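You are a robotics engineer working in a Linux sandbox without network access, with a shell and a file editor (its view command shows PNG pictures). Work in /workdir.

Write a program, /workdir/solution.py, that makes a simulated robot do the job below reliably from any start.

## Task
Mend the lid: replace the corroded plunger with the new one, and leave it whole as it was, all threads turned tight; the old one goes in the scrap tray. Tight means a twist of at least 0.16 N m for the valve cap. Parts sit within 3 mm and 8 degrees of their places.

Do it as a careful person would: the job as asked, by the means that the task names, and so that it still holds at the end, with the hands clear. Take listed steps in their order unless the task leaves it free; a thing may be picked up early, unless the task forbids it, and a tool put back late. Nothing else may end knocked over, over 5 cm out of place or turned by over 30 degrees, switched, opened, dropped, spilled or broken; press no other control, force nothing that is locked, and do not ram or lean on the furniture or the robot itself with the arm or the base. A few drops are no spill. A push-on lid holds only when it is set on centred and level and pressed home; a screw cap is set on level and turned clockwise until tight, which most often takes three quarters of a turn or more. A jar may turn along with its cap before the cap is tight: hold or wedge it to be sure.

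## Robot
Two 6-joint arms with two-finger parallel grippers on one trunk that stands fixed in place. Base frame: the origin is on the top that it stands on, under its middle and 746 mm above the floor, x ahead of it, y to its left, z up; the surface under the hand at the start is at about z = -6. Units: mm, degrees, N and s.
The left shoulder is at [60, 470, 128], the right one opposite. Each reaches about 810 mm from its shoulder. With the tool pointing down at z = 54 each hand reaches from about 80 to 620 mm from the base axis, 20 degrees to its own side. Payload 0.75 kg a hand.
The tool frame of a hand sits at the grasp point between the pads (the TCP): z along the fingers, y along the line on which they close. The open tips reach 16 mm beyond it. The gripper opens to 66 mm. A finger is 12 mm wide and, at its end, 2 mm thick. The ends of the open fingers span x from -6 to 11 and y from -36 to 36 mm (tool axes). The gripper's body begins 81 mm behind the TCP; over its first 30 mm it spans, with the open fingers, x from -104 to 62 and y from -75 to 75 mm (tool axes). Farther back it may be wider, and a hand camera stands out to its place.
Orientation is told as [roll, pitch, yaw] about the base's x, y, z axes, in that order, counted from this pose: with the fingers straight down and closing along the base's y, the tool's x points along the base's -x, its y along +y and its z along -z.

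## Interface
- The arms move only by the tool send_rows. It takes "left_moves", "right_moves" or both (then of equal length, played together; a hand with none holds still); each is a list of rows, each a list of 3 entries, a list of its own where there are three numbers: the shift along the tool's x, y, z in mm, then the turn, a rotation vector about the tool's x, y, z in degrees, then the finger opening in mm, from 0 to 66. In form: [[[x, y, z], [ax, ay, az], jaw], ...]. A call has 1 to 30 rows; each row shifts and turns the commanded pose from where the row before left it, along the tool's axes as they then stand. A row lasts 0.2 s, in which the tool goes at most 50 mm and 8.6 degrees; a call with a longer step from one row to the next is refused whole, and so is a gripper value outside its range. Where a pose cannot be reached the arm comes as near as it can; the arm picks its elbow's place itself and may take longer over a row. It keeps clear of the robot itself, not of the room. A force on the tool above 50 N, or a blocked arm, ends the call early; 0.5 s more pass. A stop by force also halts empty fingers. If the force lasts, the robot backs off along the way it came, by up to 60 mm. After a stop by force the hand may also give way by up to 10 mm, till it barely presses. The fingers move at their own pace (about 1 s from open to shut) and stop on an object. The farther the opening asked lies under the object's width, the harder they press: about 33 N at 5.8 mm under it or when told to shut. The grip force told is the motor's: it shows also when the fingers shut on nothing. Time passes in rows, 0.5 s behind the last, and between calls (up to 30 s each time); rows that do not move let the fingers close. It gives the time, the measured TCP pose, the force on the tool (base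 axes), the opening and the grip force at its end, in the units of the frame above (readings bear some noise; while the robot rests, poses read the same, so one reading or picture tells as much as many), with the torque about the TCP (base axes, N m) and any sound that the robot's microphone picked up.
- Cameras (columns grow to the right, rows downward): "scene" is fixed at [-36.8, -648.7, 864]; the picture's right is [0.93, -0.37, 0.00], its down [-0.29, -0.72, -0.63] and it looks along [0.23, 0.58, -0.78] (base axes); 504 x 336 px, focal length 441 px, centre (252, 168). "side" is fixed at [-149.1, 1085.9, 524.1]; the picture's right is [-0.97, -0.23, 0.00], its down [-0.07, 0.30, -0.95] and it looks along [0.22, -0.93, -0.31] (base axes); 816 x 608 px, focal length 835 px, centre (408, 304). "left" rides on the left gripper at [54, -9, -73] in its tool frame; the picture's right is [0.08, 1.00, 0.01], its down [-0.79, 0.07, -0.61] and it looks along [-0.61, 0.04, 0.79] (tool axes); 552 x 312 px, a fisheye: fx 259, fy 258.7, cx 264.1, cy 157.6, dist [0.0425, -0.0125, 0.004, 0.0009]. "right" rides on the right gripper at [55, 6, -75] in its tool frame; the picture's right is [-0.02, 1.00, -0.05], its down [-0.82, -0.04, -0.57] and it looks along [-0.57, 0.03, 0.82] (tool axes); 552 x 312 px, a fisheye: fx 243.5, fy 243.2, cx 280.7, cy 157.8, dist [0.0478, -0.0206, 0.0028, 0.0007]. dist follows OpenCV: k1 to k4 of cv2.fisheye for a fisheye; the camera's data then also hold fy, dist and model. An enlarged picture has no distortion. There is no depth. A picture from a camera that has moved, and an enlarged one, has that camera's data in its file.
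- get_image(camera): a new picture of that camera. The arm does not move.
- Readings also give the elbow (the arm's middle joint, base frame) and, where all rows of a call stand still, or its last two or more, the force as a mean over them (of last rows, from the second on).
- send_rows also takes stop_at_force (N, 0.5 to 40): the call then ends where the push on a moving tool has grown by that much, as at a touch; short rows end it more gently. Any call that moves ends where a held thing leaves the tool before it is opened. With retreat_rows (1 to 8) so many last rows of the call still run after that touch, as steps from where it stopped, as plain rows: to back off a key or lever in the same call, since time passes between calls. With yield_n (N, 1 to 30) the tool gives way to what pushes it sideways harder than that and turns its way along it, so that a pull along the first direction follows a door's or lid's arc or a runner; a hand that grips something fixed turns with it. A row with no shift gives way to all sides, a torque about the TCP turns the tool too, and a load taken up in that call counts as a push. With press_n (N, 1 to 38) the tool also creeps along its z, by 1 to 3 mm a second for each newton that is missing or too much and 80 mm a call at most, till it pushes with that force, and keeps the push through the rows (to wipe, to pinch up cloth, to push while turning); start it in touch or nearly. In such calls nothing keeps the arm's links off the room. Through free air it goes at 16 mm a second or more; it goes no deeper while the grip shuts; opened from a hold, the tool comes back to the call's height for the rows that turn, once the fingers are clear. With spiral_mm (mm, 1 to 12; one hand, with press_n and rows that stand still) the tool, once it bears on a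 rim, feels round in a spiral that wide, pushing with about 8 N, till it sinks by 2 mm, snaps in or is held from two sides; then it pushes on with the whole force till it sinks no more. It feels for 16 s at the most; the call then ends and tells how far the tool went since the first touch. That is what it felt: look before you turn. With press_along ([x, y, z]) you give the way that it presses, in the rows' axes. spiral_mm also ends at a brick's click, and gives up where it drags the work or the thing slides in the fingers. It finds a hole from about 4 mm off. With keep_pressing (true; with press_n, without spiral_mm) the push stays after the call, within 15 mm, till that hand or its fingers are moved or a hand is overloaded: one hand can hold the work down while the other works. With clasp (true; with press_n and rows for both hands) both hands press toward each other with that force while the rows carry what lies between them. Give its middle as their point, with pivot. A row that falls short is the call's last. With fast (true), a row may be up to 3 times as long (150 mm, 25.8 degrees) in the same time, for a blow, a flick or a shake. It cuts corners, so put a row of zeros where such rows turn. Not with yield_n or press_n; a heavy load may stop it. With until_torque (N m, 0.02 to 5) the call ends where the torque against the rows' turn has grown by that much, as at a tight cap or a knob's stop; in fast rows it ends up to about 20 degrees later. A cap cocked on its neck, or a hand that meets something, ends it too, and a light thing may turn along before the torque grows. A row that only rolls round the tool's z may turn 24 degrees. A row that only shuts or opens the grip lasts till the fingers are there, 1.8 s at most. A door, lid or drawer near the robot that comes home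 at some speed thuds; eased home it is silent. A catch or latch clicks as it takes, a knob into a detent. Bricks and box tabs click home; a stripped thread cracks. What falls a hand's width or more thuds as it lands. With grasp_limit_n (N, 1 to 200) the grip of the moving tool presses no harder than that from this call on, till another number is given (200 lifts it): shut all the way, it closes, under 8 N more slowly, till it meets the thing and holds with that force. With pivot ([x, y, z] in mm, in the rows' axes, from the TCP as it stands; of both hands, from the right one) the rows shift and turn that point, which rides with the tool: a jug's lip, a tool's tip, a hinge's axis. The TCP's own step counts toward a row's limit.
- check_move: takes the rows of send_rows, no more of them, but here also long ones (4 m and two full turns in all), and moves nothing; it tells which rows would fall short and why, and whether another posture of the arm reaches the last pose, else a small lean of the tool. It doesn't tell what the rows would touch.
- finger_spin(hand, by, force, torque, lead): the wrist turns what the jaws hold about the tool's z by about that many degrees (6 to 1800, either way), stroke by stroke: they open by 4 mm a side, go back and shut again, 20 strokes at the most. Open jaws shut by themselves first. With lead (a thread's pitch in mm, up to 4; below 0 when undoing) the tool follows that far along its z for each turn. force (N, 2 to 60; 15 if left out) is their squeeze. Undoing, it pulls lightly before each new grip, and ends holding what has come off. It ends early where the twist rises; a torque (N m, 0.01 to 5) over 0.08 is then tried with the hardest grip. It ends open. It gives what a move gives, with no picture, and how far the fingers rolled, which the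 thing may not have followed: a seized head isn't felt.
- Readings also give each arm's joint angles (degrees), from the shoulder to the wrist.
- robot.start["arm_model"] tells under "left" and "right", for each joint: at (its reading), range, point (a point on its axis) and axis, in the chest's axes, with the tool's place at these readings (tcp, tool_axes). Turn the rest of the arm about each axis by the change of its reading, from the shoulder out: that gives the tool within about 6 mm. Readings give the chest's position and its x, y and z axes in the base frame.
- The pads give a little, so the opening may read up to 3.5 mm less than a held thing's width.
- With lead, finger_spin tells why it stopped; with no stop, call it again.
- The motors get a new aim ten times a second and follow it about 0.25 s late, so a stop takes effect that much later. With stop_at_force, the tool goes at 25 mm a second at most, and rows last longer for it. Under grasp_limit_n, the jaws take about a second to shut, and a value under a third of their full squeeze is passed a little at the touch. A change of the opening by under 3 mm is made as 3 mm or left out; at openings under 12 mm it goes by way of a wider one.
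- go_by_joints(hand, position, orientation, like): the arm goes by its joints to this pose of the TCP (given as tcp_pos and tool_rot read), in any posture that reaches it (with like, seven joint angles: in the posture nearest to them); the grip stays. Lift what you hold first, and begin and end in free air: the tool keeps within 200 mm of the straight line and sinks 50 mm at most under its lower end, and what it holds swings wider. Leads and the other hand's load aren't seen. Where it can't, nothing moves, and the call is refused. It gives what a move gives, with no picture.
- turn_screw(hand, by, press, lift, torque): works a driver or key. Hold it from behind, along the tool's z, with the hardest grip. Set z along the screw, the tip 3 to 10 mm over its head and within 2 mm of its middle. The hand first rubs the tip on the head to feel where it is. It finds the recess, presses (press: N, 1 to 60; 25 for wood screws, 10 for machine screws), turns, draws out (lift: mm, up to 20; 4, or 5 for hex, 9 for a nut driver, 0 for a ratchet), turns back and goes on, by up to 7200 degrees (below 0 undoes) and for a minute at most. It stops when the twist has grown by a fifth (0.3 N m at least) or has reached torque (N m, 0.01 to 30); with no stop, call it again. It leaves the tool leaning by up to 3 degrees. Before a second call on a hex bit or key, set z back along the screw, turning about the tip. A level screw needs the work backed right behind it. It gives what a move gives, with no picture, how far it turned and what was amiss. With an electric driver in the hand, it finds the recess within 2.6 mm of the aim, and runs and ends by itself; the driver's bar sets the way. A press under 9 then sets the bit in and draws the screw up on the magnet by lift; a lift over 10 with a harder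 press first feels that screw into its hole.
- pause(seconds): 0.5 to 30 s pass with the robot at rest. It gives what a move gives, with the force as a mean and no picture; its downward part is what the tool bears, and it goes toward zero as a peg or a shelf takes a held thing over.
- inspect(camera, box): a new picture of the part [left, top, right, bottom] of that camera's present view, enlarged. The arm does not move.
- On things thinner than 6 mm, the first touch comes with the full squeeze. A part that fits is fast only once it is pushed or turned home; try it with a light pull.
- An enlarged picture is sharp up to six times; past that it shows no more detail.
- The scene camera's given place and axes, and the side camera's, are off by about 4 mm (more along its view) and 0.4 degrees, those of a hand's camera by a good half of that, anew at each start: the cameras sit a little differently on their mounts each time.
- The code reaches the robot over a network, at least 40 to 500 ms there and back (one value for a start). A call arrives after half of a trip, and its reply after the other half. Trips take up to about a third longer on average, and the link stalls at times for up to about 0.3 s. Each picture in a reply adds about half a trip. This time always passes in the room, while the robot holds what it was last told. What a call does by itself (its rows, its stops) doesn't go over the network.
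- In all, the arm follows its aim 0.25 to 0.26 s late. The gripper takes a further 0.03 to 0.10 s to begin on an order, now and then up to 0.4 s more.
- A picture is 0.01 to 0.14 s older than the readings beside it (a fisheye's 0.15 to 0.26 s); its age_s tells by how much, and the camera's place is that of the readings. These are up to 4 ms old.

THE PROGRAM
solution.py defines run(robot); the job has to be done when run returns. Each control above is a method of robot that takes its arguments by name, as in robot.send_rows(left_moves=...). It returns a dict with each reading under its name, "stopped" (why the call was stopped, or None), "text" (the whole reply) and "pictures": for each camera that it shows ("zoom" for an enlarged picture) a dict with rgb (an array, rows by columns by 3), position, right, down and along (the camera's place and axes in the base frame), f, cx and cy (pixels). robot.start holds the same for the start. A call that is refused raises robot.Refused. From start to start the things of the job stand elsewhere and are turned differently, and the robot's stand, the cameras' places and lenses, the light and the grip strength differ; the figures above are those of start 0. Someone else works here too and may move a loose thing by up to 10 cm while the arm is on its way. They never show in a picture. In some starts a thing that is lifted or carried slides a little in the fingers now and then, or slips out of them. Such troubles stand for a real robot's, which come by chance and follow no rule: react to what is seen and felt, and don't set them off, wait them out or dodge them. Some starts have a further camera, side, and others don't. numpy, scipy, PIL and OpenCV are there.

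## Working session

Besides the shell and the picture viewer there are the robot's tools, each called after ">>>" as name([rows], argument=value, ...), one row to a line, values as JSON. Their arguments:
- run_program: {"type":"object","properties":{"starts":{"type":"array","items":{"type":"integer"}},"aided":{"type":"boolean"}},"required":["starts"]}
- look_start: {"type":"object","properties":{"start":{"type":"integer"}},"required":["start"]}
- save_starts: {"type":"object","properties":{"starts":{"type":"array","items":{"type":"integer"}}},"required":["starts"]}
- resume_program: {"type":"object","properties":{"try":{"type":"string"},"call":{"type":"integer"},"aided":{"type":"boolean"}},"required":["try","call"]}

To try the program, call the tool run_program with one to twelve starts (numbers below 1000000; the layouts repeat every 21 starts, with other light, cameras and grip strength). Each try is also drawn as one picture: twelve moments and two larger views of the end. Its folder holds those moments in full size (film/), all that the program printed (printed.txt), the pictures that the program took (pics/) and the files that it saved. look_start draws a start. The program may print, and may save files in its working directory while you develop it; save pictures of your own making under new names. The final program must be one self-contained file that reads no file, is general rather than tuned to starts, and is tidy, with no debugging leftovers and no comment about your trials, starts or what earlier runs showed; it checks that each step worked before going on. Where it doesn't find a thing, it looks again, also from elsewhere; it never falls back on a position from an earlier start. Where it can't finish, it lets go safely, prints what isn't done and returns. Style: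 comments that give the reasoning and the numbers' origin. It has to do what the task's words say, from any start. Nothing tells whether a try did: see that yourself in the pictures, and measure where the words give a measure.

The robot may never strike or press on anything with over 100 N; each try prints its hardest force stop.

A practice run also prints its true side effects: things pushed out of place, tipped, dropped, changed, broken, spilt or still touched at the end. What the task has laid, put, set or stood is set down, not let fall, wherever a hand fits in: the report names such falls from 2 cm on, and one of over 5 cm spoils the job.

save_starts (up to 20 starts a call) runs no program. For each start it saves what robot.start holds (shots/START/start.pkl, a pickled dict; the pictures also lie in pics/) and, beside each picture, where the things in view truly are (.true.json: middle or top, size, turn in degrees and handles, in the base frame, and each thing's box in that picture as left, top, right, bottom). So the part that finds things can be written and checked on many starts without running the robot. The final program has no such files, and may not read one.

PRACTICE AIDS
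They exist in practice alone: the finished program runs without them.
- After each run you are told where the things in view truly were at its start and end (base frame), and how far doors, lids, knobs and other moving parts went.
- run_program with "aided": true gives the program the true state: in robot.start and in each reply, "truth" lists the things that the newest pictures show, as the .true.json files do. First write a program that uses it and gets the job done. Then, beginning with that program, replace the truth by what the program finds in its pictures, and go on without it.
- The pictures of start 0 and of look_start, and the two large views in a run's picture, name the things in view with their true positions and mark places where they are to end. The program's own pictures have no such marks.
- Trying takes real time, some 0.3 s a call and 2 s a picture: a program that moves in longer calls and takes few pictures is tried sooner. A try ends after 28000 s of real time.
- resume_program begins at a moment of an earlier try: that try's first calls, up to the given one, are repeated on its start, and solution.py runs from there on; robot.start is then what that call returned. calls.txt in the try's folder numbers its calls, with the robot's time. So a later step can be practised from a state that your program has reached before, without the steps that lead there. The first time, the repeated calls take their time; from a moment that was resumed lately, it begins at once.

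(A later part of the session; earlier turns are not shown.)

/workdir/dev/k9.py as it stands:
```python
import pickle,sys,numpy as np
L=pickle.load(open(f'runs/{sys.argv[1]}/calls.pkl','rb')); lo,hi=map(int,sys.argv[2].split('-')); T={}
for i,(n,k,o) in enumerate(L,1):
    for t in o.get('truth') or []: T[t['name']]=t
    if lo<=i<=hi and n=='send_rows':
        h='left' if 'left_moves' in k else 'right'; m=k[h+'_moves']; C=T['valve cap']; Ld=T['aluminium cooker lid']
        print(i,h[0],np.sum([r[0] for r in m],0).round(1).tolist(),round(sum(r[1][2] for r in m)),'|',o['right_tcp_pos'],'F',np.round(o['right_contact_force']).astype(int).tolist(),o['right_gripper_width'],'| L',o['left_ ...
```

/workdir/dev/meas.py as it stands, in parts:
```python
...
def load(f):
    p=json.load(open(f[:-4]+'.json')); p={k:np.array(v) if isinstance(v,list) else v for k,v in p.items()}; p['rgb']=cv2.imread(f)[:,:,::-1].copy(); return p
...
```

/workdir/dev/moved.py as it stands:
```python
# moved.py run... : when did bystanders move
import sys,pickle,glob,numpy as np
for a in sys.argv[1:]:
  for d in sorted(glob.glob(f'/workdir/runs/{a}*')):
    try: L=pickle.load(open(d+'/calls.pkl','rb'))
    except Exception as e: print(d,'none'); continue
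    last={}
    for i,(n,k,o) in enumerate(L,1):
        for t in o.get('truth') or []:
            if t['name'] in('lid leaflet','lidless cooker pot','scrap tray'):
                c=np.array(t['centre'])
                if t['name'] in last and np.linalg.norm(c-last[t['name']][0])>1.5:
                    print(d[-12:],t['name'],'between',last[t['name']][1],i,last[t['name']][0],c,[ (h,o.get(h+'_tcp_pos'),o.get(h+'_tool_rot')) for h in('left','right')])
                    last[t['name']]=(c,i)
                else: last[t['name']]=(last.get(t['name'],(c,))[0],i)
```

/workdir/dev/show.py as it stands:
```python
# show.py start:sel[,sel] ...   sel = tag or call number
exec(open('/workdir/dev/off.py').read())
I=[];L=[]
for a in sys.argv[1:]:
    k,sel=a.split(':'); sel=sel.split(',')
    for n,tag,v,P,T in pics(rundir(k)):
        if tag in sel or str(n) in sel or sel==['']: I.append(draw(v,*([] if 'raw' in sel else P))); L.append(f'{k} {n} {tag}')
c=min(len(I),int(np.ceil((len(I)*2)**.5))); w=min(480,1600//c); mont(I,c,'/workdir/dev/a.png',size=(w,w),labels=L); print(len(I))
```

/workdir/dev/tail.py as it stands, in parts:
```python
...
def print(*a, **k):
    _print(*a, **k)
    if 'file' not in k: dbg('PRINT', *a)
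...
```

>>> run_program(starts=[25,22,23,24,26,29,30,33,34,35,36,37], aided=true)

```text
start 25: the program ran to its end; ended at 944 s after 746 calls; force stops 0; side effects: none; picture: runs/032_start25/film.png
truly, at the start (base frame, mm): aluminium cooker lid middle [165.0, -47.0, 16.0], turned -127.0 degrees; vent weight middle [186.0, -20.0, 31.0], turned -127.0 degrees; new plunger middle [145.0, 274.0, 10.0], turned 168.0 degrees; valve cap middle [144.0, -75.0, 37.0], turned -65.0 degrees; scrap top [97.0, -249.0, 1.0], turned -96.0 degrees; lid leaflet middle [440.0, -63.0, 124.0], turned -108.0 degrees; lidless cooker pot middle [405.0, -527.0, 73.0], turned -74.0 degrees; scrap tray middle [97.0, -249.0, 8.0], turned -96.0 degrees
truly, at the end (base frame, mm): aluminium cooker lid middle [165.0, -66.0, 16.0], turned -131.0 degrees; vent weight middle [188.0, -41.0, 31.0], turned -131.0 degrees; new plunger middle [143.0, -92.0, 35.0], turned -71.0 degrees; valve cap middle [143.0, -93.0, 37.0], turned 170.0 degrees; corroded plunger middle [107.0, -237.0, 14.0], turned -127.0 degrees; scrap top [97.0, -249.0, 1.0], turned -96.0 degrees; lidless cooker pot middle [405.0, -527.0, 73.0], turned -74.0 degrees; scrap tray middle [97.0, -249.0, 8.0], turned -96.0 degrees; lid leaflet middle [440.0, -63.0, 124.0], turned -108.0 degrees
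Done: the new plunger is in, the valve cap is tight, and the corroded plunger is in the scrap tray.

start 22: the program ran to its end; ended at 792 s after 598 calls; force stops 0; side effects: none; picture: runs/032_start22/film.png
truly, at the start (base frame, mm): aluminium cooker lid middle [200.0, 57.0, 10.0], turned -121.0 degrees; vent weight middle [217.0, 86.0, 24.0], turned -121.0 degrees; new plunger middle [126.0, -93.0, 4.0], turned -31.0 degrees; valve cap middle [182.0, 28.0, 30.0], turned -121.0 degrees; scrap top [58.0, -186.0, -5.0], turned -109.0 degrees; lid leaflet middle [415.0, 24.0, 129.0], turned -99.0 degrees; scrap tray middle [58.0, -186.0, 3.0], turned -109.0 degrees; lidless cooker pot middle [346.0, -471.0, 71.0], turned -99.0 degrees
truly, at the end (base frame, mm): aluminium cooker lid middle [205.0, 39.0, 10.0], turned -125.0 degrees; vent weight middle [224.0, 66.0, 24.0], turned -125.0 degrees; new plunger middle [186.0, 11.0, 28.0], turned -37.0 degrees; valve cap middle [186.0, 11.0, 30.0], turned 13.0 degrees; corroded plunger middle [61.0, -183.0, 8.0], turned -120.0 degrees; scrap top [58.0, -186.0, -5.0], turned -109.0 degrees; lidless cooker pot middle [346.0, -471.0, 71.0], turned -99.0 degrees; scrap tray middle [58.0, -186.0, 3.0], turned -109.0 degrees
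Done: the new plunger is in, the valve cap is tight, and the corroded plunger is in the scrap tray.

start 23: the program ran to its end; ended at 913 s after 585 calls; force stops 0; side effects: none; picture: runs/032_start23/film.png
truly, at the start (base frame, mm): aluminium cooker lid middle [190.0, 63.0, 14.0], turned -97.0 degrees; vent weight middle [195.0, 99.0, 30.0], turned -97.0 degrees; new plunger middle [223.0, 215.0, 7.0], turned -101.0 degrees; valve cap middle [186.0, 26.0, 37.0], turned 116.0 degrees; scrap top [67.0, -163.0, -3.0], turned -103.0 degrees; lid leaflet middle [438.0, 39.0, 135.0], turned -110.0 degrees; scrap tray middle [67.0, -163.0, 4.0], turned -103.0 degrees; lidless cooker pot middle [376.0, -412.0, 77.0], turned -80.0 degrees
truly, at the end (base frame, mm): aluminium cooker lid middle [193.0, 47.0, 14.0], turned -98.0 degrees; vent weight middle [198.0, 83.0, 30.0], turned -98.0 degrees; new plunger middle [188.0, 10.0, 34.0], turned 64.0 degrees; valve cap middle [188.0, 10.0, 36.0], turned -120.0 degrees; corroded plunger middle [68.0, -169.0, 11.0], turned -97.0 degrees; scrap top [67.0, -163.0, -3.0], turned -103.0 degrees; lidless cooker pot middle [376.0, -412.0, 77.0], turned -80.0 degrees; scrap tray middle [67.0, -163.0, 4.0], turned -103.0 degrees
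Done: the new plunger is in, the valve cap is tight, and the corroded plunger is in the scrap tray.

start 24: the program ran to its end; ended at 838 s after 621 calls; force stops 0; side effects: none; picture: runs/032_start24/film.png
truly, at the start (base frame, mm): aluminium cooker lid middle [145.0, -26.0, 12.0], turned -73.0 degrees; vent weight middle [135.0, 6.0, 26.0], turned -73.0 degrees; new plunger middle [91.0, 174.0, 6.0], turned -53.0 degrees; valve cap middle [155.0, -58.0, 32.0], turned -73.0 degrees; scrap top [167.0, -206.0, -2.0], turned -85.0 degrees; lid leaflet middle [426.0, 29.0, 129.0], turned -76.0 degrees; scrap tray middle [167.0, -206.0, 5.0], turned -85.0 degrees; lidless cooker pot middle [475.0, -450.0, 75.0], turned -24.0 degrees
truly, at the end (base frame, mm): aluminium cooker lid middle [145.0, -28.0, 12.0], turned -78.0 degrees; vent weight middle [138.0, 5.0, 26.0], turned -78.0 degrees; new plunger middle [152.0, -60.0, 30.0], turned -123.0 degrees; valve cap middle [151.0, -61.0, 32.0], turned -55.0 degrees; corroded plunger middle [171.0, -194.0, 10.0], turned -91.0 degrees; scrap top [168.0, -203.0, -2.0], turned -85.0 degrees; lidless cooker pot middle [475.0, -450.0, 75.0], turned -24.0 degrees; scrap tray middle [168.0, -203.0, 5.0], turned -85.0 degrees
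Done: the new plunger is in, the valve cap is tight, and the corroded plunger is in the scrap tray.

start 26: the program ran to its end; ended at 904 s after 590 calls; force stops 0; side effects: none; picture: runs/032_start26/film.png
truly, at the start (base frame, mm): aluminium cooker lid middle [185.0, -20.0, 20.0], turned -52.0 degrees; vent weight middle [162.0, 11.0, 37.0], turned -52.0 degrees; new plunger middle [37.0, 203.0, 13.0], turned 3.0 degrees; valve cap middle [209.0, -51.0, 45.0], turned -123.0 degrees; scrap top [137.0, -199.0, 3.0], turned -92.0 degrees; lid leaflet middle [447.0, -33.0, 126.0], turned -100.0 degrees; lidless cooker pot middle [454.0, -377.0, 72.0], turned -69.0 degrees; scrap tray middle [137.0, -199.0, 10.0], turned -92.0 degrees
truly, at the end (base frame, mm): aluminium cooker lid middle [180.0, -18.0, 20.0], turned -56.0 degrees; vent weight middle [158.0, 14.0, 37.0], turned -56.0 degrees; new plunger middle [202.0, -49.0, 41.0], turned -141.0 degrees; valve cap middle [202.0, -50.0, 43.0], turned 73.0 degrees; corroded plunger middle [145.0, -204.0, 17.0], turned -54.0 degrees; scrap top [137.0, -199.0, 3.0], turned -92.0 degrees; lidless cooker pot middle [454.0, -377.0, 72.0], turned -69.0 degrees; scrap tray middle [137.0, -199.0, 10.0], turned -92.0 degrees
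Done: the new plunger is in, the valve cap is tight, and the corroded plunger is in the scrap tray.

start 29: the program ran to its end; ended at 856 s after 523 calls; force stops 0; side effects: none; picture: runs/032_start29/film.png
truly, at the start (base frame, mm): aluminium cooker lid middle [257.0, -102.0, 15.0], turned -96.0 degrees; vent weight middle [261.0, -65.0, 31.0], turned -96.0 degrees; new plunger middle [9.0, -142.0, 9.0], turned -121.0 degrees; valve cap middle [253.0, -139.0, 39.0], turned 103.0 degrees; scrap top [185.0, -261.0, -1.0], turned -84.0 degrees; scrap tray middle [185.0, -261.0, 6.0], turned -84.0 degrees; lidless cooker pot middle [514.0, -391.0, 68.0], turned -102.0 degrees
truly, at the end (base frame, mm): aluminium cooker lid middle [257.0, -111.0, 15.0], turned -98.0 degrees; vent weight middle [262.0, -75.0, 31.0], turned -98.0 degrees; new plunger middle [15.0, -69.0, 2.0], turned 175.0 degrees; valve cap middle [278.0, -240.0, 12.0], turned 21.0 degrees; corroded plunger middle [185.0, -257.0, 13.0], turned -98.0 degrees; scrap top [185.0, -261.0, -1.0], turned -84.0 degrees; scrap tray middle [185.0, -261.0, 6.0], turned -84.0 degrees; lidless cooker pot middle [514.0, -391.0, 68.0], turned -102.0 degrees
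Trying again: the left arm fell short
Trying again: the left arm fell short
Trying again: the left arm fell short
Trying again: the left arm fell short
Trying again: the left arm fell short
Trying again: the new plunger is not where it was
Trying again: no hand can get at the new plunger
Trying again: no hand can get at the new plunger
Trying again: no hand can get at the new plunger
Trying again: no hand can get at the new plunger
Trying again: no hand can get at the new plunger
Trying again: no hand can get at the new plunger
Not done: no hand can get at the new plunger.
the valve cap is on the table; the corroded plunger is in the scrap tray; the new plunger is not found; the cap has not been tightened.

start 30: the program ran to its end; ended at 109 s after 61 calls; force stops 0; side effects: none; picture: runs/032_start30/film.png
truly, at the start (base frame, mm): aluminium cooker lid middle [132.0, 182.0, 18.0], turned -69.0 degrees; vent weight middle [118.0, 218.0, 34.0], turned -69.0 degrees; new plunger middle [14.0, 322.0, 11.0], turned 72.0 degrees; valve cap middle [146.0, 146.0, 41.0], turned -69.0 degrees; scrap top [217.0, 10.0, 0.0], turned -81.0 degrees; lidless cooker pot middle [494.0, -342.0, 76.0], turned -125.0 degrees; lid leaflet middle [387.0, 245.0, 137.0], turned -76.0 degrees
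truly, at the end (base frame, mm): aluminium cooker lid middle [132.0, 182.0, 18.0], turned -69.0 degrees; vent weight middle [118.0, 218.0, 34.0], turned -69.0 degrees; new plunger middle [14.0, 322.0, 11.0], turned 72.0 degrees; valve cap middle [146.0, 146.0, 41.0], turned -69.0 degrees; corroded plunger middle [146.0, 146.0, 39.0], turned -69.0 degrees; scrap top [217.0, 10.0, 0.0], turned -81.0 degrees; lid leaflet middle [387.0, 245.0, 137.0], turned -76.0 degrees; lidless cooker pot middle [494.0, -342.0, 76.0], turned -125.0 degrees
Trying again: there is no room for both hands at the lid
Trying again: there is no room for both hands at the lid
Trying again: there is no room for both hands at the lid
Trying again: there is no room for both hands at the lid
Trying again: there is no room for both hands at the lid
Trying again: there is no room for both hands at the lid
Trying again: there is no room for both hands at the lid
Not done: there is no room for both hands at the lid.
the valve cap is on the valve; the corroded plunger is on the valve; the new plunger is on the table; the cap has not been tightened.

start 33: the program ran to its end; ended at 1450 s after 969 calls; force stops 0; side effects: none; picture: runs/032_start33/film.png
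truly, at the start (base frame, mm): aluminium cooker lid middle [125.0, -152.0, 16.0], turned -85.0 degrees; vent weight middle [122.0, -117.0, 31.0], turned -85.0 degrees; new plunger middle [108.0, 214.0, 12.0], turned -92.0 degrees; valve cap middle [128.0, -188.0, 37.0], turned -85.0 degrees; scrap top [179.0, -324.0, 0.0], turned -94.0 degrees; scrap tray middle [179.0, -324.0, 7.0], turned -94.0 degrees; lidless cooker pot middle [506.0, -524.0, 77.0], turned -69.0 degrees
truly, at the end (base frame, mm): aluminium cooker lid middle [129.0, -155.0, 16.0], turned -82.0 degrees; vent weight middle [124.0, -120.0, 31.0], turned -83.0 degrees; new plunger middle [134.0, -190.0, 35.0], turned -157.0 degrees; valve cap middle [134.0, -190.0, 37.0], turned 107.0 degrees; corroded plunger middle [183.0, -323.0, 14.0], turned -137.0 degrees; scrap top [179.0, -324.0, 0.0], turned -94.0 degrees; scrap tray middle [179.0, -324.0, 7.0], turned -94.0 degrees; lidless cooker pot middle [506.0, -524.0, 77.0], turned -69.0 degrees
Trying again: the new plunger is not where it was
Trying again: the new plunger is not where it was
Trying again: the new plunger is not where it was
Trying again: no camera shows the new plunger
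Trying again: the new plunger is not where it was
Done: the new plunger is in, the valve cap is tight, and the corroded plunger is in the scrap tray.

start 34: the program ran to its end; ended at 791 s after 529 calls; force stops 0; side effects: none; picture: runs/032_start34/film.png
truly, at the start (base frame, mm): aluminium cooker lid middle [179.0, 93.0, 11.0], turned -38.0 degrees; vent weight middle [151.0, 115.0, 27.0], turned -38.0 degrees; new plunger middle [85.0, 287.0, 5.0], turned 2.0 degrees; valve cap middle [208.0, 71.0, 33.0], turned -38.0 degrees; scrap top [166.0, -203.0, -5.0], turned -92.0 degrees; lidless cooker pot middle [469.0, -308.0, 75.0], turned -104.0 degrees; scrap tray middle [166.0, -203.0, 1.0], turned -92.0 degrees
truly, at the end (base frame, mm): aluminium cooker lid middle [184.0, 86.0, 11.0], turned -40.0 degrees; vent weight middle [156.0, 109.0, 27.0], turned -40.0 degrees; new plunger middle [212.0, 62.0, 31.0], turned 140.0 degrees; valve cap middle [212.0, 63.0, 33.0], turned 75.0 degrees; corroded plunger middle [175.0, -208.0, 8.0], turned -37.0 degrees; scrap top [166.0, -203.0, -5.0], turned -92.0 degrees; lidless cooker pot middle [469.0, -308.0, 75.0], turned -104.0 degrees; scrap tray middle [166.0, -203.0, 1.0], turned -92.0 degrees
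Done: the new plunger is in, the valve cap is tight, and the corroded plunger is in the scrap tray.

start 35: the program ran to its end; ended at 682 s after 529 calls; force stops 0; side effects: none; picture: runs/032_start35/film.png
truly, at the start (base frame, mm): aluminium cooker lid middle [164.0, 88.0, 16.0], turned -169.0 degrees; vent weight middle [202.0, 95.0, 33.0], turned -169.0 degrees; new plunger middle [86.0, 285.0, 9.0], turned -4.0 degrees; valve cap middle [126.0, 81.0, 40.0], turned -79.0 degrees; scrap top [131.0, -157.0, -1.0], turned -108.0 degrees; lidless cooker pot middle [474.0, -339.0, 75.0], turned -99.0 degrees
truly, at the end (base frame, mm): aluminium cooker lid middle [163.0, 78.0, 16.0], turned -169.0 degrees; vent weight middle [202.0, 85.0, 33.0], turned -169.0 degrees; new plunger middle [126.0, 70.0, 37.0], turned 85.0 degrees; valve cap middle [125.0, 70.0, 40.0], turned 108.0 degrees; corroded plunger middle [132.0, -157.0, 13.0], turned -171.0 degrees; scrap top [132.0, -155.0, -1.0], turned -108.0 degrees; lidless cooker pot middle [474.0, -339.0, 75.0], turned -99.0 degrees; scrap tray middle [132.0, -155.0, 6.0], turned -108.0 degrees; lid leaflet middle [436.0, 54.0, 135.0], turned -93.0 degrees
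Done: the new plunger is in, the valve cap is tight, and the corroded plunger is in the scrap tray.

start 36: the program ran to its end; ended at 686 s after 540 calls; force stops 0; side effects: none; picture: runs/032_start36/film.png
truly, at the start (base frame, mm): aluminium cooker lid middle [214.0, -45.0, 18.0], turned -93.0 degrees; vent weight middle [216.0, -6.0, 34.0], turned -93.0 degrees; new plunger middle [101.0, 172.0, 11.0], turned -45.0 degrees; valve cap middle [212.0, -83.0, 42.0], turned 104.0 degrees; scrap top [106.0, -254.0, 0.0], turned -90.0 degrees; lid leaflet middle [418.0, -84.0, 122.0], turned -105.0 degrees; scrap tray middle [106.0, -254.0, 7.0], turned -90.0 degrees; lidless cooker pot middle [396.0, -526.0, 75.0], turned -59.0 degrees
truly, at the end (base frame, mm): aluminium cooker lid middle [216.0, -44.0, 18.0], turned -92.0 degrees; vent weight middle [217.0, -5.0, 34.0], turned -92.0 degrees; new plunger middle [214.0, -82.0, 38.0], turned 18.0 degrees; valve cap middle [214.0, -82.0, 41.0], turned 108.0 degrees; corroded plunger middle [109.0, -256.0, 14.0], turned -93.0 degrees; scrap top [106.0, -254.0, 0.0], turned -90.0 degrees; lidless cooker pot middle [396.0, -526.0, 75.0], turned -59.0 degrees; scrap tray middle [106.0, -254.0, 7.0], turned -90.0 degrees; lid leaflet middle [418.0, -84.0, 122.0], turned -105.0 degrees
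Done: the new plunger is in, the valve cap is tight, and the corroded plunger is in the scrap tray.

start 37: the program ran to its end; ended at 780 s after 604 calls; force stops 0; side effects: none; picture: runs/032_start37/film.png
truly, at the start (base frame, mm): aluminium cooker lid middle [199.0, 105.0, 13.0], turned -121.0 degrees; vent weight middle [218.0, 136.0, 29.0], turned -121.0 degrees; new plunger middle [266.0, 307.0, 7.0], turned -99.0 degrees; valve cap middle [180.0, 73.0, 37.0], turned -127.0 degrees; scrap top [67.0, -126.0, -4.0], turned -102.0 degrees; lid leaflet middle [433.0, 138.0, 126.0], turned -100.0 degrees; scrap tray middle [67.0, -126.0, 3.0], turned -102.0 degrees; lidless cooker pot middle [349.0, -325.0, 66.0], turned -62.0 degrees
truly, at the end (base frame, mm): aluminium cooker lid middle [198.0, 113.0, 13.0], turned -128.0 degrees; vent weight middle [221.0, 142.0, 29.0], turned -128.0 degrees; new plunger middle [175.0, 84.0, 33.0], turned 64.0 degrees; valve cap middle [175.0, 84.0, 36.0], turned -173.0 degrees; corroded plunger middle [71.0, -116.0, 10.0], turned -118.0 degrees; scrap top [67.0, -126.0, -4.0], turned -102.0 degrees; lidless cooker pot middle [349.0, -325.0, 66.0], turned -62.0 degrees; lid leaflet middle [433.0, 138.0, 126.0], turned -100.0 degrees; scrap tray middle [67.0, -126.0, 3.0], turned -102.0 degrees
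Done: the new plunger is in, the valve cap is tight, and the corroded plunger is in the scrap tray.
```

```bash
cd /workdir; cut -c1-260 runs/032_start29/dbg.txt | sed -n '/== new plunger on the table/,$p' | head -70; python dev/moved.py 032
```

```text
429 758s == new plunger on the table -> on the valve 
429 758s plan 1.3 right 165.0 0.0 
434 766s spot new plunger 0.0 None None level -6.9   T: N[15,-69,2] y175 t90
434 766s PRINT Trying again: the new plunger is not where it was 
436 770s == new plunger not found -> on the valve 
450 780s find new plunger 0.47 [ 13.7 -50.4   1.2] [0.53] 
450 780s == new plunger on the table -> on the valve 
450 780s plan 150.0 None 0.0 0.0 
450 780s PRINT Trying again: no hand can get at the new plunger 
452 791s == new plunger not found -> on the valve 
462 791s find new plunger 0.48 [ 13.7 -50.6   1.2] [0.48] 
462 791s == new plunger on the table -> on the valve 
462 791s plan 150.0 None 0.0 0.0 
462 791s PRINT Trying again: no hand can get at the new plunger 
464 802s == new plunger not found -> on the valve 
474 802s find new plunger 0.48 [ 13.6 -50.5   1.2] [0.48] 
474 802s == new plunger on the table -> on the valve 
474 802s plan 150.0 None 0.0 0.0 
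474 802s PRINT Trying again: no hand can get at the new plunger 
476 813s == new plunger not found -> on the valve 
486 813s find new plunger 0.5 [ 13.7 -50.6   1.2] [0.59] 
486 813s == new plunger on the table -> on the valve 
486 813s plan 150.0 None 0.0 0.0 
486 813s PRINT Trying again: no hand can get at the new plunger 
488 824s == new plunger not found -> on the valve 
498 824s find new plunger 0.48 [ 13.7 -50.6   1.2] [0.5] 
498 824s == new plunger on the table -> on the valve 
498 824s plan 150.0 None 0.0 0.0 
498 824s PRINT Trying again: no hand can get at the new plunger 
500 834s == new plunger not found -> on the valve 
510 834s find new plunger 0.48 [ 13.8 -50.5   1.2] [0.58] 
510 834s == new plunger on the table -> on the valve 
510 834s plan 150.0 None 0.0 0.0 
510 834s PRINT Trying again: no hand can get at the new plunger 
512 845s == new plunger not found -> on the valve 
522 845s find new plunger 0.49 [ 13.7 -50.5   1.2] [0.51] 
522 845s == new plunger on the table -> on the valve 
522 845s plan 150.0 None 0.0 0.0 
522 845s PRINT Not done: no hand can get at the new plunger. 
523 856s PRINT the valve cap is on the table; the corroded plunger is in the scrap tray; the new plunger is not found; the cap has not been tightened. 
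523 856s END 119 pics, cpu 52 
/032_start24 scrap tray between 246 247 [ 167. -206.    5.] [ 168. -204.    5.] [('left', [234.7, 420.5, 244.9], [1.0, -1.3, 0.6]), ('right', [173.9, -193.1, 28.9], [-1.6, 1.3, 109.7])]
/032_start35 scrap tray between 222 223 [ 131. -157.    6.] [ 132. -155.    6.] [('left', [241.0, 418.9, 249.9], [0.6, -0.8, 2.4]), ('right', [130.2, -153.3, 32.6], [-0.5, -1.0, 93.4])]
```

View /workdir/runs/032_start29/film.png

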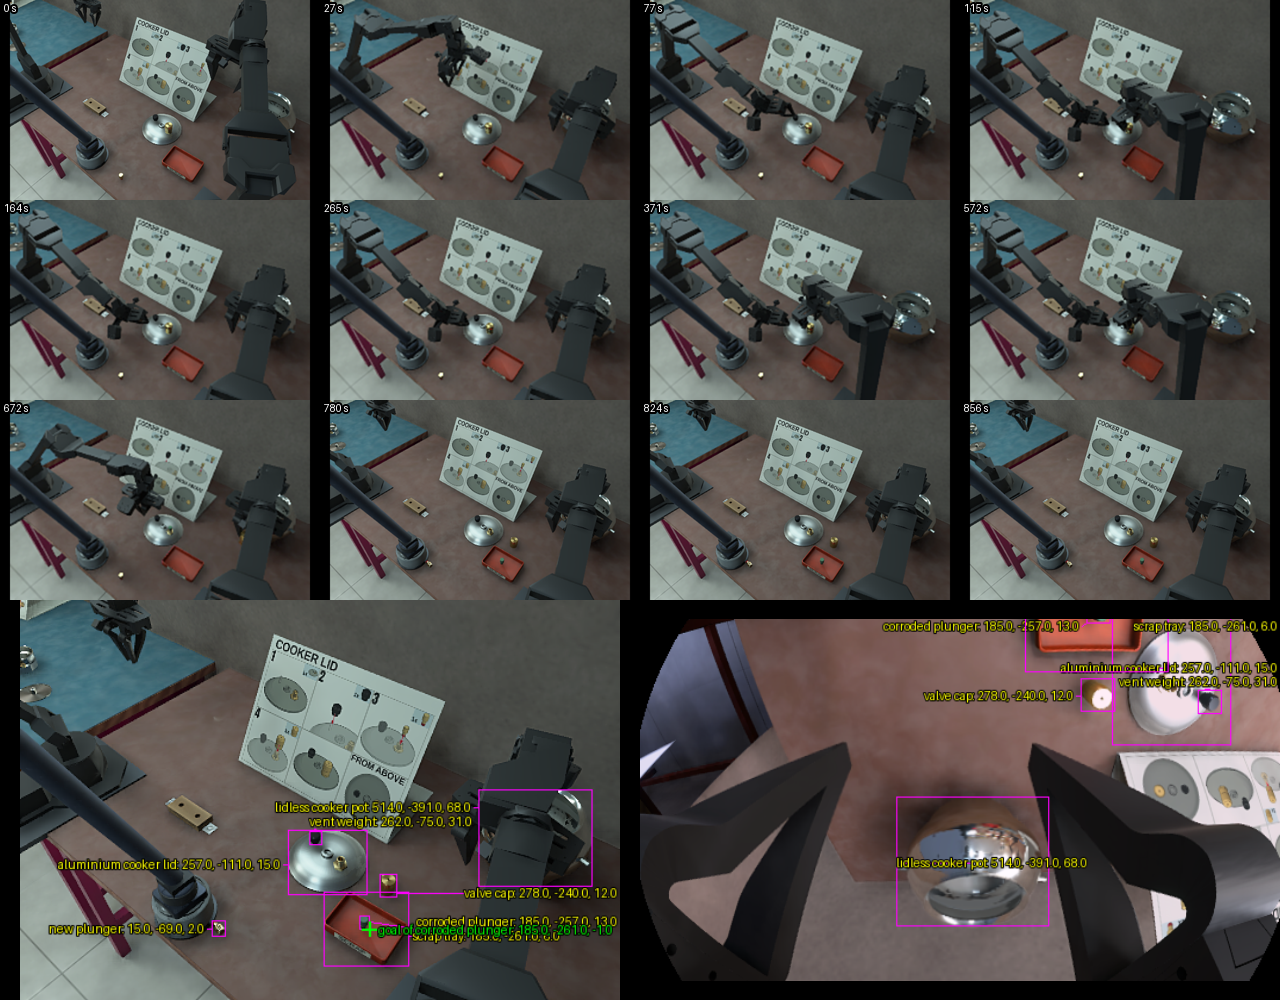

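```bash
cd /workdir && cut -c1-330 runs/032_start29/dbg.txt | grep -v -E ' (lid|round|grip|break) ' | head -50
```

```text
12 15s lid_from 0.93 0.79 [ 242.7 -106.2   11.1] 1.0 
13 15s tray [ 184.9 -252.8   -6. ] 
19 15s find new plunger 0.55 [   5.3 -137.3   -6. ] [0.71] 
23 28s lid_from 0.8 0.72 [ 259.6 -111.9    2.5] 1.02 
27 33s lid_from 0.87 0.8 [ 258.3 -110.     1.1] 1.02 
28 33s eye [-0.   2.8 -0.9] 0.93 
28 33s trued left [1.7 1.5 3. ] 153.67 [ 254.4 -108.7   -1.4]   T: L[257,-102,15] y-96 t0 C[253,-139,39] y103 t0 O[253,-139,36] y-96 t0 N[9,-142,9] y-121 t0 T[185,-261,6] y-84 t0
28 33s == valve cap on the valve -> on the table 
36 49s lid_from 0.93 0.9 [ 281.7 -121.4   -6.3] 1.02 
40 55s lid_from 0.9 0.86 [ 269.6 -113.    -7.3] 1.02 
41 55s eye [ 2.3 -0.3 -0.5] 0.9 
41 55s trued right [ 5.6 -0.9 -1.3] 153.59 [ 261.9 -103.6   -6.9] 
41 55s hold right (np.float64(-40.0), np.float64(150.0)) 225 (np.float64(-170.6197565649578), -28.0, 28.0) 
63 97s holding [-0.3 -1.8  4.2] [ 0.  -0.6 11.6]   T: L[258,-104,15] y-96 t0 C[254,-141,39] y103 t0
75 116s !! left hand out of reach, approached as far as the arm can: row 1 (row 1: the arm would meet the robot's body; short by 3.0 mm and 0.0 degrees) 
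75 116s PRINT Trying again: the left arm fell short 
89 147s == valve cap on the valve -> on the table 
89 147s hold right (np.float64(-40.0), np.float64(150.0)) 225 (np.float64(-170.5377396147789), -28.0, 28.0) 
108 180s holding [-0.5 -0.5  3.6] [-0.8  6.5 11.8]   T: L[258,-104,15] y-96 t0 C[254,-141,39] y103 t0
120 200s !! left hand out of reach, approached as far as the arm can: row 1 (row 1: the arm would meet the robot's body; short by 3.0 mm and 0.0 degrees) 
120 200s PRINT Trying again: the left arm fell short 
133 230s == valve cap on the valve -> on the table 
133 230s hold right (np.float64(-40.0), np.float64(150.0)) 225 (np.float64(-170.55272563210264), -28.0, 28.0) 
153 264s holding [-0.6 -0.8  3.5] [ 0.   2.4 13.3]   T: L[259,-107,15] y-96 t0 C[255,-143,39] y103 t0
164 283s settle [-1.7 -0.6 -1.8] 
175 297s !! left hand out of reach, approached as far as the arm can: row 1 (row 1: the arm would meet the robot's body; short by 3.0 mm and 0.0 degrees) 
175 297s PRINT Trying again: the left arm fell short 
188 326s == valve cap on the valve -> on the table 
188 326s hold right (np.float64(-40.0), np.float64(150.0)) 225 (np.float64(-170.54010491278535), -28.0, 28.0) 
206 359s holding [-0.4  0.1  3.7] [1.1 0.5 9.3]   T: L[259,-108,15] y-96 t0 C[255,-145,39] y103 t0
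218 379s !! left hand out of reach, approached as far as the arm can: row 2 (row 2: the arm would meet the robot's body; short by 4.0 mm and 0.0 degrees) 
218 379s PRINT Trying again: the left arm fell short 
231 408s == valve cap on the valve -> on the table 
231 408s hold right (np.float64(-40.0), np.float64(150.0)) 225 (np.float64(-170.55874174297372), -28.0, 28.0) 
249 440s holding [-0.6 -0.3  4. ] [0.7 3.8 9.9]   T: L[259,-109,15] y-96 t0
261 460s !! left hand out of reach, approached as far as the arm can: row 2 (row 2: the arm would meet the robot's body; short by 4.0 mm and 0.0 degrees) 
261 460s PRINT Trying again: the left arm fell short 
274 490s == valve cap on the valve -> on the table 
274 490s hold right (np.float64(-40.0), np.float64(150.0)) 225 (np.float64(-170.6197335465664), -28.0, 28.0) 
292 522s holding [-1.2 -0.1  4. ] [-0.4  4.9 11.6]   T: L[259,-109,15] y-96 t0 C[256,-146,39] y103 t0
303 541s press 10.0 [-2.8  4.9 19.2] [0.2 0.  0.1] 
306 549s stroke 190.0 -0.16 27.9   T: C[255,-146,39] y-67 t0 O[255,-146,35] y-96 t0
310 556s press 10.0 [-0.9  5.6 19.8] [-0.3  1.1 -0.1] 
313 563s stroke 380.0 -0.15 27.6   T: C[255,-146,40] y122 t0 O[255,-146,35] y-96 t0
317 570s press 10.0 [-2.4  4.2 20. ] [-0.6  0.9 -0.3] 
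320 578s stroke 570.0 -0.19 26.7   T: L[259,-109,15] y-97 t0 C[254,-146,41] y-49 t0 O[254,-146,36] y-97 t0
334 598s press 5.0 [-1.2  4.6 10.9] [-0.6  1.1 -0.1] 
337 605s stroke 760.0 -0.12 27.7   T: L[258,-110,15] y-97 t0 C[254,-146,42] y141 t2 O[254,-146,35] y-97 t0
341 612s press 5.0 [-0.5  2.2 10.8] [-0.8  1.1 -0.5] 
344 620s stroke 950.0 -0.2 27.9   T: C[253,-147,42] y-30 t3 O[254,-146,35] y-97 t0
```

```bash
cd /workdir && cut -c1-230 runs/032_start30/dbg.txt | head -16; cut -c1-200 runs/032_start33/dbg.txt | sed -n '/== new plunger on the table/,/== valve cap on the table/p' | grep -v == | head -70
```

```text
12 13s lid_from 0.89 0.71 [113.7 122.2  52.5] 1.0 
13 13s tray [221.1  13.2  -6. ] 
23 13s find new plunger 0.54 [ 12.9 322.9  -6. ] [0.77] 
27 24s lid_from 0.88 0.69 [129.2 180.3  -3.8] 1.07 
31 28s lid_from 0.85 0.75 [130.2 183.   -4. ] 1.07 
32 28s eye [0.2 2.  0.3] 0.78 
32 28s trued left [-1.5  0.2 -1.4] 159.69 [130.2 184.6  -2.5]   T: L[132,182,18] y-69 t0 C[146,146,41] y-69 t0 O[146,146,39] y-69 t0 N[14,322,11] y72 t0 T[217,10,7] y-81 t0
32 28s == valve cap on the valve -> on the table 
39 41s lid_from 0.87 0.76 [161.6 176.3  -6.4] 1.06 
43 46s lid_from 0.88 0.77 [149.3 179.5  -8.6] 1.06 
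44 46s eye [ 2.   1.2 -0.7] 0.95 
44 46s trued right [ 3.5  0.1 -4. ] 160.43 [135.9 182.6  -9.2] 
44 46s PRINT Trying again: there is no room for both hands at the lid 
46 55s == valve cap on the valve -> on the table 
46 55s PRINT Trying again: there is no room for both hands at the lid 
48 62s == valve cap on the valve -> on the table 
218 362s plan 26.5 left 285.0 0.0 
224 375s spot new plunger 0.78 [114.8 218.8  14.7] [-0.  0.  1.] level 1.8 
225 375s plan 15.0 left 300.0 0.0 
227 378s spot new plunger 0.87 [115.2 218.5  14.5] [0. 0. 1.] level 1.8 
228 378s plan 12.0 left 300.0 0.0 
230 381s spot new plunger 0.84 [115.  218.2  14.4] [-0.  0.  1.] level 1.8 
236 390s grip 12.0 13.49 [ 1.3  0.5 31.2] [ 0.  0. -1.] 
238 393s load [ 1.3 -0.  31.2] -> [ 1.7 -0.2 31.6] [0.5 0.2] 0.74 [0.5 0.5 0.5 0.5 0.7 0.8 0.6 0.6 0.4 0.3 0.3] 
238 393s spot for new plunger 3.19 (array([225.7, -61.8,  33.4]), -72.71433929872514) -0.45 
243 401s load [ 1.7 -0.2 31.6] -> [ 1.7 -0.2 31.6] [0.5 0.2] 0.78 [0.5 0.5 0.5 0.5 0.6 0.8 0.7 0.6 0.4 0.3 0.2] 
257 420s touch [-0.4 -1.  -1.7]   T: N[221,-66,10] y-107 t1
261 425s spot new plunger 0.93 [225.1 -60.7  14.2] [ 0. -0.  1.] level 1.8   T: N[221,-66,10] y-107 t0
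261 425s plan 2.3 right 0.0 0.0 
270 442s spot new plunger 0.82 [220.7 -62.7   8.2] [0. 0. 1.] level -4.3 
271 442s plan 2.3 right 0.0 0.0 
273 445s spot new plunger 0.0 None None level -4.3   T: N[150,-33,4] y-115 t90
273 445s PRINT Trying again: the new plunger is not where it was 
288 456s find new plunger 0.29 [144.6 -23.1   0.8] [0.49] 
289 456s find new plunger 0.28 [144.6 -23.    0.8] [0.49, 0.49] 
289 456s plan 5.5 right 154.44 0.0 
292 474s spot new plunger 0.59 [150.1 -28.7   1.6] [ 0.9 -0.4 -0. ] level -4.3 
292 474s fine [149.8 -28.7   1.1] [ 0.9 -0.4 -0. ] 0.8 
293 474s plan 10.5 right 156.97 0.0 
295 477s spot new plunger 0.63 [149.5 -28.5   1.7] [ 0.9 -0.4 -0. ] level -4.3 
295 477s fine [149.3 -28.5   1.4] [ 0.9 -0.4 -0. ] 0.82 
309 496s grip 12.2 13.57 [-18.3  -2.7   8.8] [1. 0. 0.] 
311 498s load [-18.3  -0.    8.8] -> [-18.2  -0.1   9.2] [57.3 -0. ] 0.84 [0.3 0.4 0.3 0.5 0.7 0.8 0.6 0.4 0.5 0.4 0.3] 
311 498s spot for new plunger 2.51 (array([ 248.9, -223. ,   11.8]), 143.52432469766885) -0.35 
316 507s load [-18.2  -0.1   9.2] -> [-18.3  -0.1   9.3] [57.3 -0. ] 0.82 [0.3 0.4 0.4 0.5 0.7 0.9 0.6 0.5 0.5 0.3 0.4] 
329 524s touch [ 0.4  0.7 -0.1]   T: N[245,-222,3] y-128 t90
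333 530s spot new plunger 0.69 [ 245.5 -220.8    2.8] [ 0.8 -0.6 -0. ] level -4.3   T: N[244,-223,4] y-128 t90
333 530s fine [ 245.4 -220.8    2.9] [ 0.8 -0.6 -0. ] 0.81 
333 530s plan 4.2 right -36.67 0.0 
338 541s spot new plunger 0.33 [ 244.9 -221.8    2.3] [ 0.7 -0.7 -0. ] level -4.3 
338 541s PRINT Trying again: the new plunger is not where it was 
354 553s find new plunger 0.4 [ 240.1 -213.     0.8] [0.47] 
355 553s find new plunger 0.39 [ 240.4 -213.     0.8] [0.47, 0.45] 
356 553s find new plunger 0.39 [ 240.2 -213.4    0.8] [0.47, 0.45, 0.45] 
356 553s plan 4.2 right 138.05 0.0 
359 571s spot new plunger 0.58 [ 245.8 -221.3    2.1] [ 0.8 -0.6  0. ] level -4.3 
359 571s fine [ 245.9 -221.2    2.4] [ 0.8 -0.6 -0. ] 0.79 
360 571s plan 4.3 right -36.78 -40.0 
365 585s spot new plunger 0.32 [ 238.7 -227.9   -6.3] [ 0.9 -0.5 -0. ] level -4.3 
365 585s PRINT Trying again: the new plunger is not where it was 
526 780s PRINT Trying again: no camera shows the new plunger 
531 788s lid 0.9 0.75 valve [ 132.3 -185.3   35.1] yaw -82.8 rise 0.0 
531 788s lid 0.9 0.59 valve [ 132.4 -185.3   35.1] yaw -82.7 rise -0.7 
544 797s find new plunger 0.4 [ 240.2 -212.9    0.8] [0.42] 
545 797s find new plunger 0.39 [ 240.1 -213.3    0.8] [0.42, 0.46] 
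546 797s find new plunger 0.37 [ 240.4 -213.1    0.8] [0.42, 0.46, 0.45] 
546 797s plan 4.2 right 137.78 0.0 
549 815s spot new plunger 0.66 [ 245.3 -221.2    2.4] [ 0.8 -0.6 -0. ] level -4.3 
549 815s fine [ 245.2 -221.1    2.3] [ 0.8 -0.6 -0. ] 0.78 
550 815s plan 4.3 right -36.63 -40.0 
555 828s spot new plunger 0.28 [ 239.4 -226.4   -5.2] [ 0.9 -0.5  0. ] level -4.3 
555 828s PRINT Trying again: the new plunger is not where it was 
572 844s find new plunger 0.41 [ 240.2 -213.     0.8] [0.44] 
573 844s find new plunger 0.39 [ 239.5 -213.7    0.8] [0.44, 0.46] 
574 844s find new plunger 0.37 [ 240.5 -213.     0.8] [0.44, 0.46, 0.48] 
574 844s plan 4.2 right 137.8 0.0 
577 861s spot new plunger 0.64 [ 245.6 -221.1    2.4] [ 0.8 -0.6 -0. ] level -4.3 
577 861s fine [ 245.7 -221.2    2.8] [ 0.8 -0.6 -0. ] 0.78 
578 861s plan 4.3 right -36.74 -40.0 
583 875s spot new plunger 0.34 [ 238.7 -227.7   -5.4] [ 0.7 -0.7 -0. ] level -4.3 
583 875s fine [ 239.6 -227.3   -3.5] [ 0.8 -0.6 -0. ] 0.74 
584 875s plan 5.1 right 142.38 50.0 
590 892s spot new plunger 0.41 [ 238.  -226.3   -5.5] [ 0.7 -0.7 -0. ] level -4.3 
590 892s fine [ 237.6 -226.1   -5.6] [ 0.8 -0.6 -0. ] 0.82 
590 892s plan 6.9 right 142.58 50.0 
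592 896s spot new plunger 0.9 [ 237.2 -227.1   -4.9] [ 0.8 -0.6 -0. ] level -4.3 
```

```bash
cd /workdir && python dev/show.py 032_start33:338,365,555,590 032_start33:338,365,555,raw; python dev/k9.py 032_start29 70-77; python - <<'E'
import pickle
C=pickle.load(open('/workdir/runs/032_start29/calls.pkl','rb'))
for i in (73,74,302): print(C[i][1]); print(C[i][2]['text'])
E
```

```text
8
70 r [-1.4, -0.9, 1.0] 0 | [261.6, -140.7, 64.9] F [1, 3, 4] 56.0 | L [206.1, -66.9, 34.4] [1, 0, 12] | C [254, -141, 39] lid -96 0
71 r [0.1, -0.3, 3.3] 0 | [261.7, -141.1, 61.9] F [0, 1, 3] 56.0 | L [206.1, -67.0, 34.4] [0, -1, 12] | C [254, -141, 39] lid -96 0
72 r [2.4, -3.7, 3.1] 0 | [261.9, -140.4, 59.5] F [1, 0, 3] 56.0 | L [206.1, -66.9, 34.4] [0, 0, 12] | C [254, -141, 39] lid -96 0
73 r [-0.0, -0.6, 2.9] 0 | [261.8, -140.7, 56.6] F [3, 1, 4] 56.0 | L [206.1, -66.9, 34.4] [0, 1, 12] | C [254, -141, 39] lid -96 0
74 r [0.1, -0.5, 2.1] 0 | [261.6, -141.2, 54.2] F [1, 1, 4] 56.0 | L [206.1, -67.0, 34.4] [0, -1, 12] | C [254, -141, 39] lid -96 0
75 l [-6.5, -11.5, 8.5] 0 | [261.3, -141.7, 53.7] F [2, 1, 4] 56.0 | L [206.1, -67.0, 34.4] [1, -1, 13] | C [254, -141, 39] lid -96 0
76 r [0.0, 0.0, 0.0] 0 | [260.5, -141.8, 52.8] F [2, 2, 3] 66.0 | L [206.0, -66.9, 34.4] [1, 3, 13] | C [254, -141, 39] lid -96 0
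77 r [-0.1, 1.1, -54.0] 0 | [256.7, -142.7, 95.3] F [1, 0, -6] 66.0 | L [206.0, -66.9, 34.4] [1, 4, 13] | C [254, -141, 39] lid -96 0
{'right_moves': [[[0.13450850034088485, -0.5314169815245515, 2.0543589958164583], [-2.384641000500793e-06, 7.529811620922476e-07, 1.0913432968960276e-06], 55.5], [[0.0, 0.0, 0.0], [0.0, 0.0, 0.0], 55.5]]}
time: 115.2
left_tcp_pos: [206.1, -67.0, 34.4]
left_tool_rot: [31.3, 29.2, -166.9]
left_contact_force: [0.1, -0.9, 12.0]
left_moment: [-0.01, -0.2, -0.03]
left_gripper_width: 0.0
left_grasp_force: 26.0
left_joint angles: [84.8, 31.7, 0.0, 92.5, -53.4, 37.1, -51.8]
left_elbow: [79.0, 261.9, 351.9]
right_tcp_pos: [261.6, -141.2, 54.2]
right_tool_rot: [4.3, -3.2, -90.5]
right_contact_force: [0.7, 0.9, 3.7]
right_moment: [-0.12, 0.11, 0.04]
right_gripper_width: 56.0
right_grasp_force: 0.0
right_joint angles: [61.2, 13.7, 0.0, 106.7, -6.1, 60.4, 154.6]
right_elbow: [121.7, -357.1, 405.1]
right joints allow a turn about the tool's z of: [20.0, -330.0]
chest position: [0.2, -0.1, 127.9]
chest axes: [[1.0, 0.0, 0.0001], [0.0, 1.0, 0.0], [-0.0001, 0.0, 1.0]]
{'left_moves': [[[-1.6289112367167744, -2.8857771807283052, 2.13415528385067], [0.4283291310575481, -0.09050683952724248, 0.10083804037396363], 0.0], [[-1.621292195454635, -2.883320808345894, 2.135693884580389], [0.4286049997090579, -0.08973173655466299, 0.1006288096542645], 0.0], [[-1.61365255542403, -2.88090027810322, 2.137228851419199], [0.4288524237981283, -0.08893726641787901, 0.10041027255471095], 0.0], [[-1.606019680412745, -2.878465746401898, 2.1387470441981202], [0.429098352074279, -0.08814274972270106, 0.1001905737846442], 0.0], [[0.0, 0.0, 0.0], [0.0, 0.0, 0.0], 0.0]]}
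time: 116.2
left_tcp_pos: [206.1, -67.0, 34.4]
left_tool_rot: [31.3, 29.2, -166.9]
left_contact_force: [0.6, -0.7, 12.6]
left_moment: [0.04, -0.17, 0.07]
left_gripper_width: 0.0
left_grasp_force: 25.4
left_joint angles: [84.8, 31.7, 0.0, 92.5, -53.4, 37.1, -51.8]
left_elbow: [79.0, 261.9, 351.9]
left hand out of reach, approached as far as the arm can: row 1 (row 1: the arm would meet the robot's body; short by 3.0 mm and 0.0 degrees)
right_tcp_pos: [261.3, -141.7, 53.7]
right_tool_rot: [4.3, -3.2, -90.5]
right_contact_force: [1.5, 0.6, 3.7]
right_moment: [-0.06, 0.13, 0.03]
right_gripper_width: 56.0
right_grasp_force: 0.1
right_joint angles: [61.2, 13.7, 0.0, 106.9, -6.1, 60.3, 154.6]
right_elbow: [121.7, -357.1, 405.1]
left joints allow a turn about the tool's z of: [0.0, -220.0]
chest position: [0.2, -0.1, 127.9]
chest axes: [[1.0, 0.0, 0.0001], [0.0, 1.0, 0.0], [-0.0001, 0.0, 1.0]]
{'left_moves': [[[-1.7682146804316252, -2.923490972600037, 2.110408558885292], [0.42936636944952294, -0.10312337980466538, 0.10743000900443209], 0.0], [[-1.7606708754036682, -2.9211304355725423, 2.1121389561376294], [0.42963695312665023, -0.1023364156564918, 0.10727578363727046], 0.0], [[-1.7531332857342217, -2.918757306443295, 2.1138527640828495], [0.4299032314809465, -0.10154803186561386, 0.10711987199295041], 0.0], [[-1.745601867558915, -2.9163697646009332, 2.115550054167832], [0.4301681078516979, -0.10075955166196807, 0.10696274123053123], 0.0], [[0.0, 0.0, 0.0], [0.0, 0.0, 0.0], 0.0]]}
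time: 541.2
left_tcp_pos: [206.4, -70.3, 33.6]
left_tool_rot: [31.4, 28.9, -167.7]
left_contact_force: [-2.8, 4.9, 19.2]
left_moment: [-0.09, -0.2, 0.06]
left_gripper_width: 0.0
left_grasp_force: 25.5
left_joint angles: [84.5, 32.1, 0.0, 92.0, -53.0, 36.3, -52.9]
left_elbow: [79.9, 261.0, 350.9]
right_tcp_pos: [262.9, -145.8, 54.8]
right_tool_rot: [4.1, -3.2, -91.2]
right_contact_force: [1.0, 0.4, 3.0]
right_moment: [-0.06, 0.12, 0.05]
right_gripper_width: 56.0
right_grasp_force: 0.0
right_joint angles: [60.7, 13.3, 0.0, 107.3, -5.9, 60.4, 154.7]
right_elbow: [122.0, -359.1, 406.1]
left joints allow a turn about the tool's z of: [120.0, -230.0]
chest position: [0.2, -0.1, 127.9]
chest axes: [[1.0, 0.0, 0.0001], [0.0, 1.0, 0.0], [-0.0001, 0.0, 1.0]]
```

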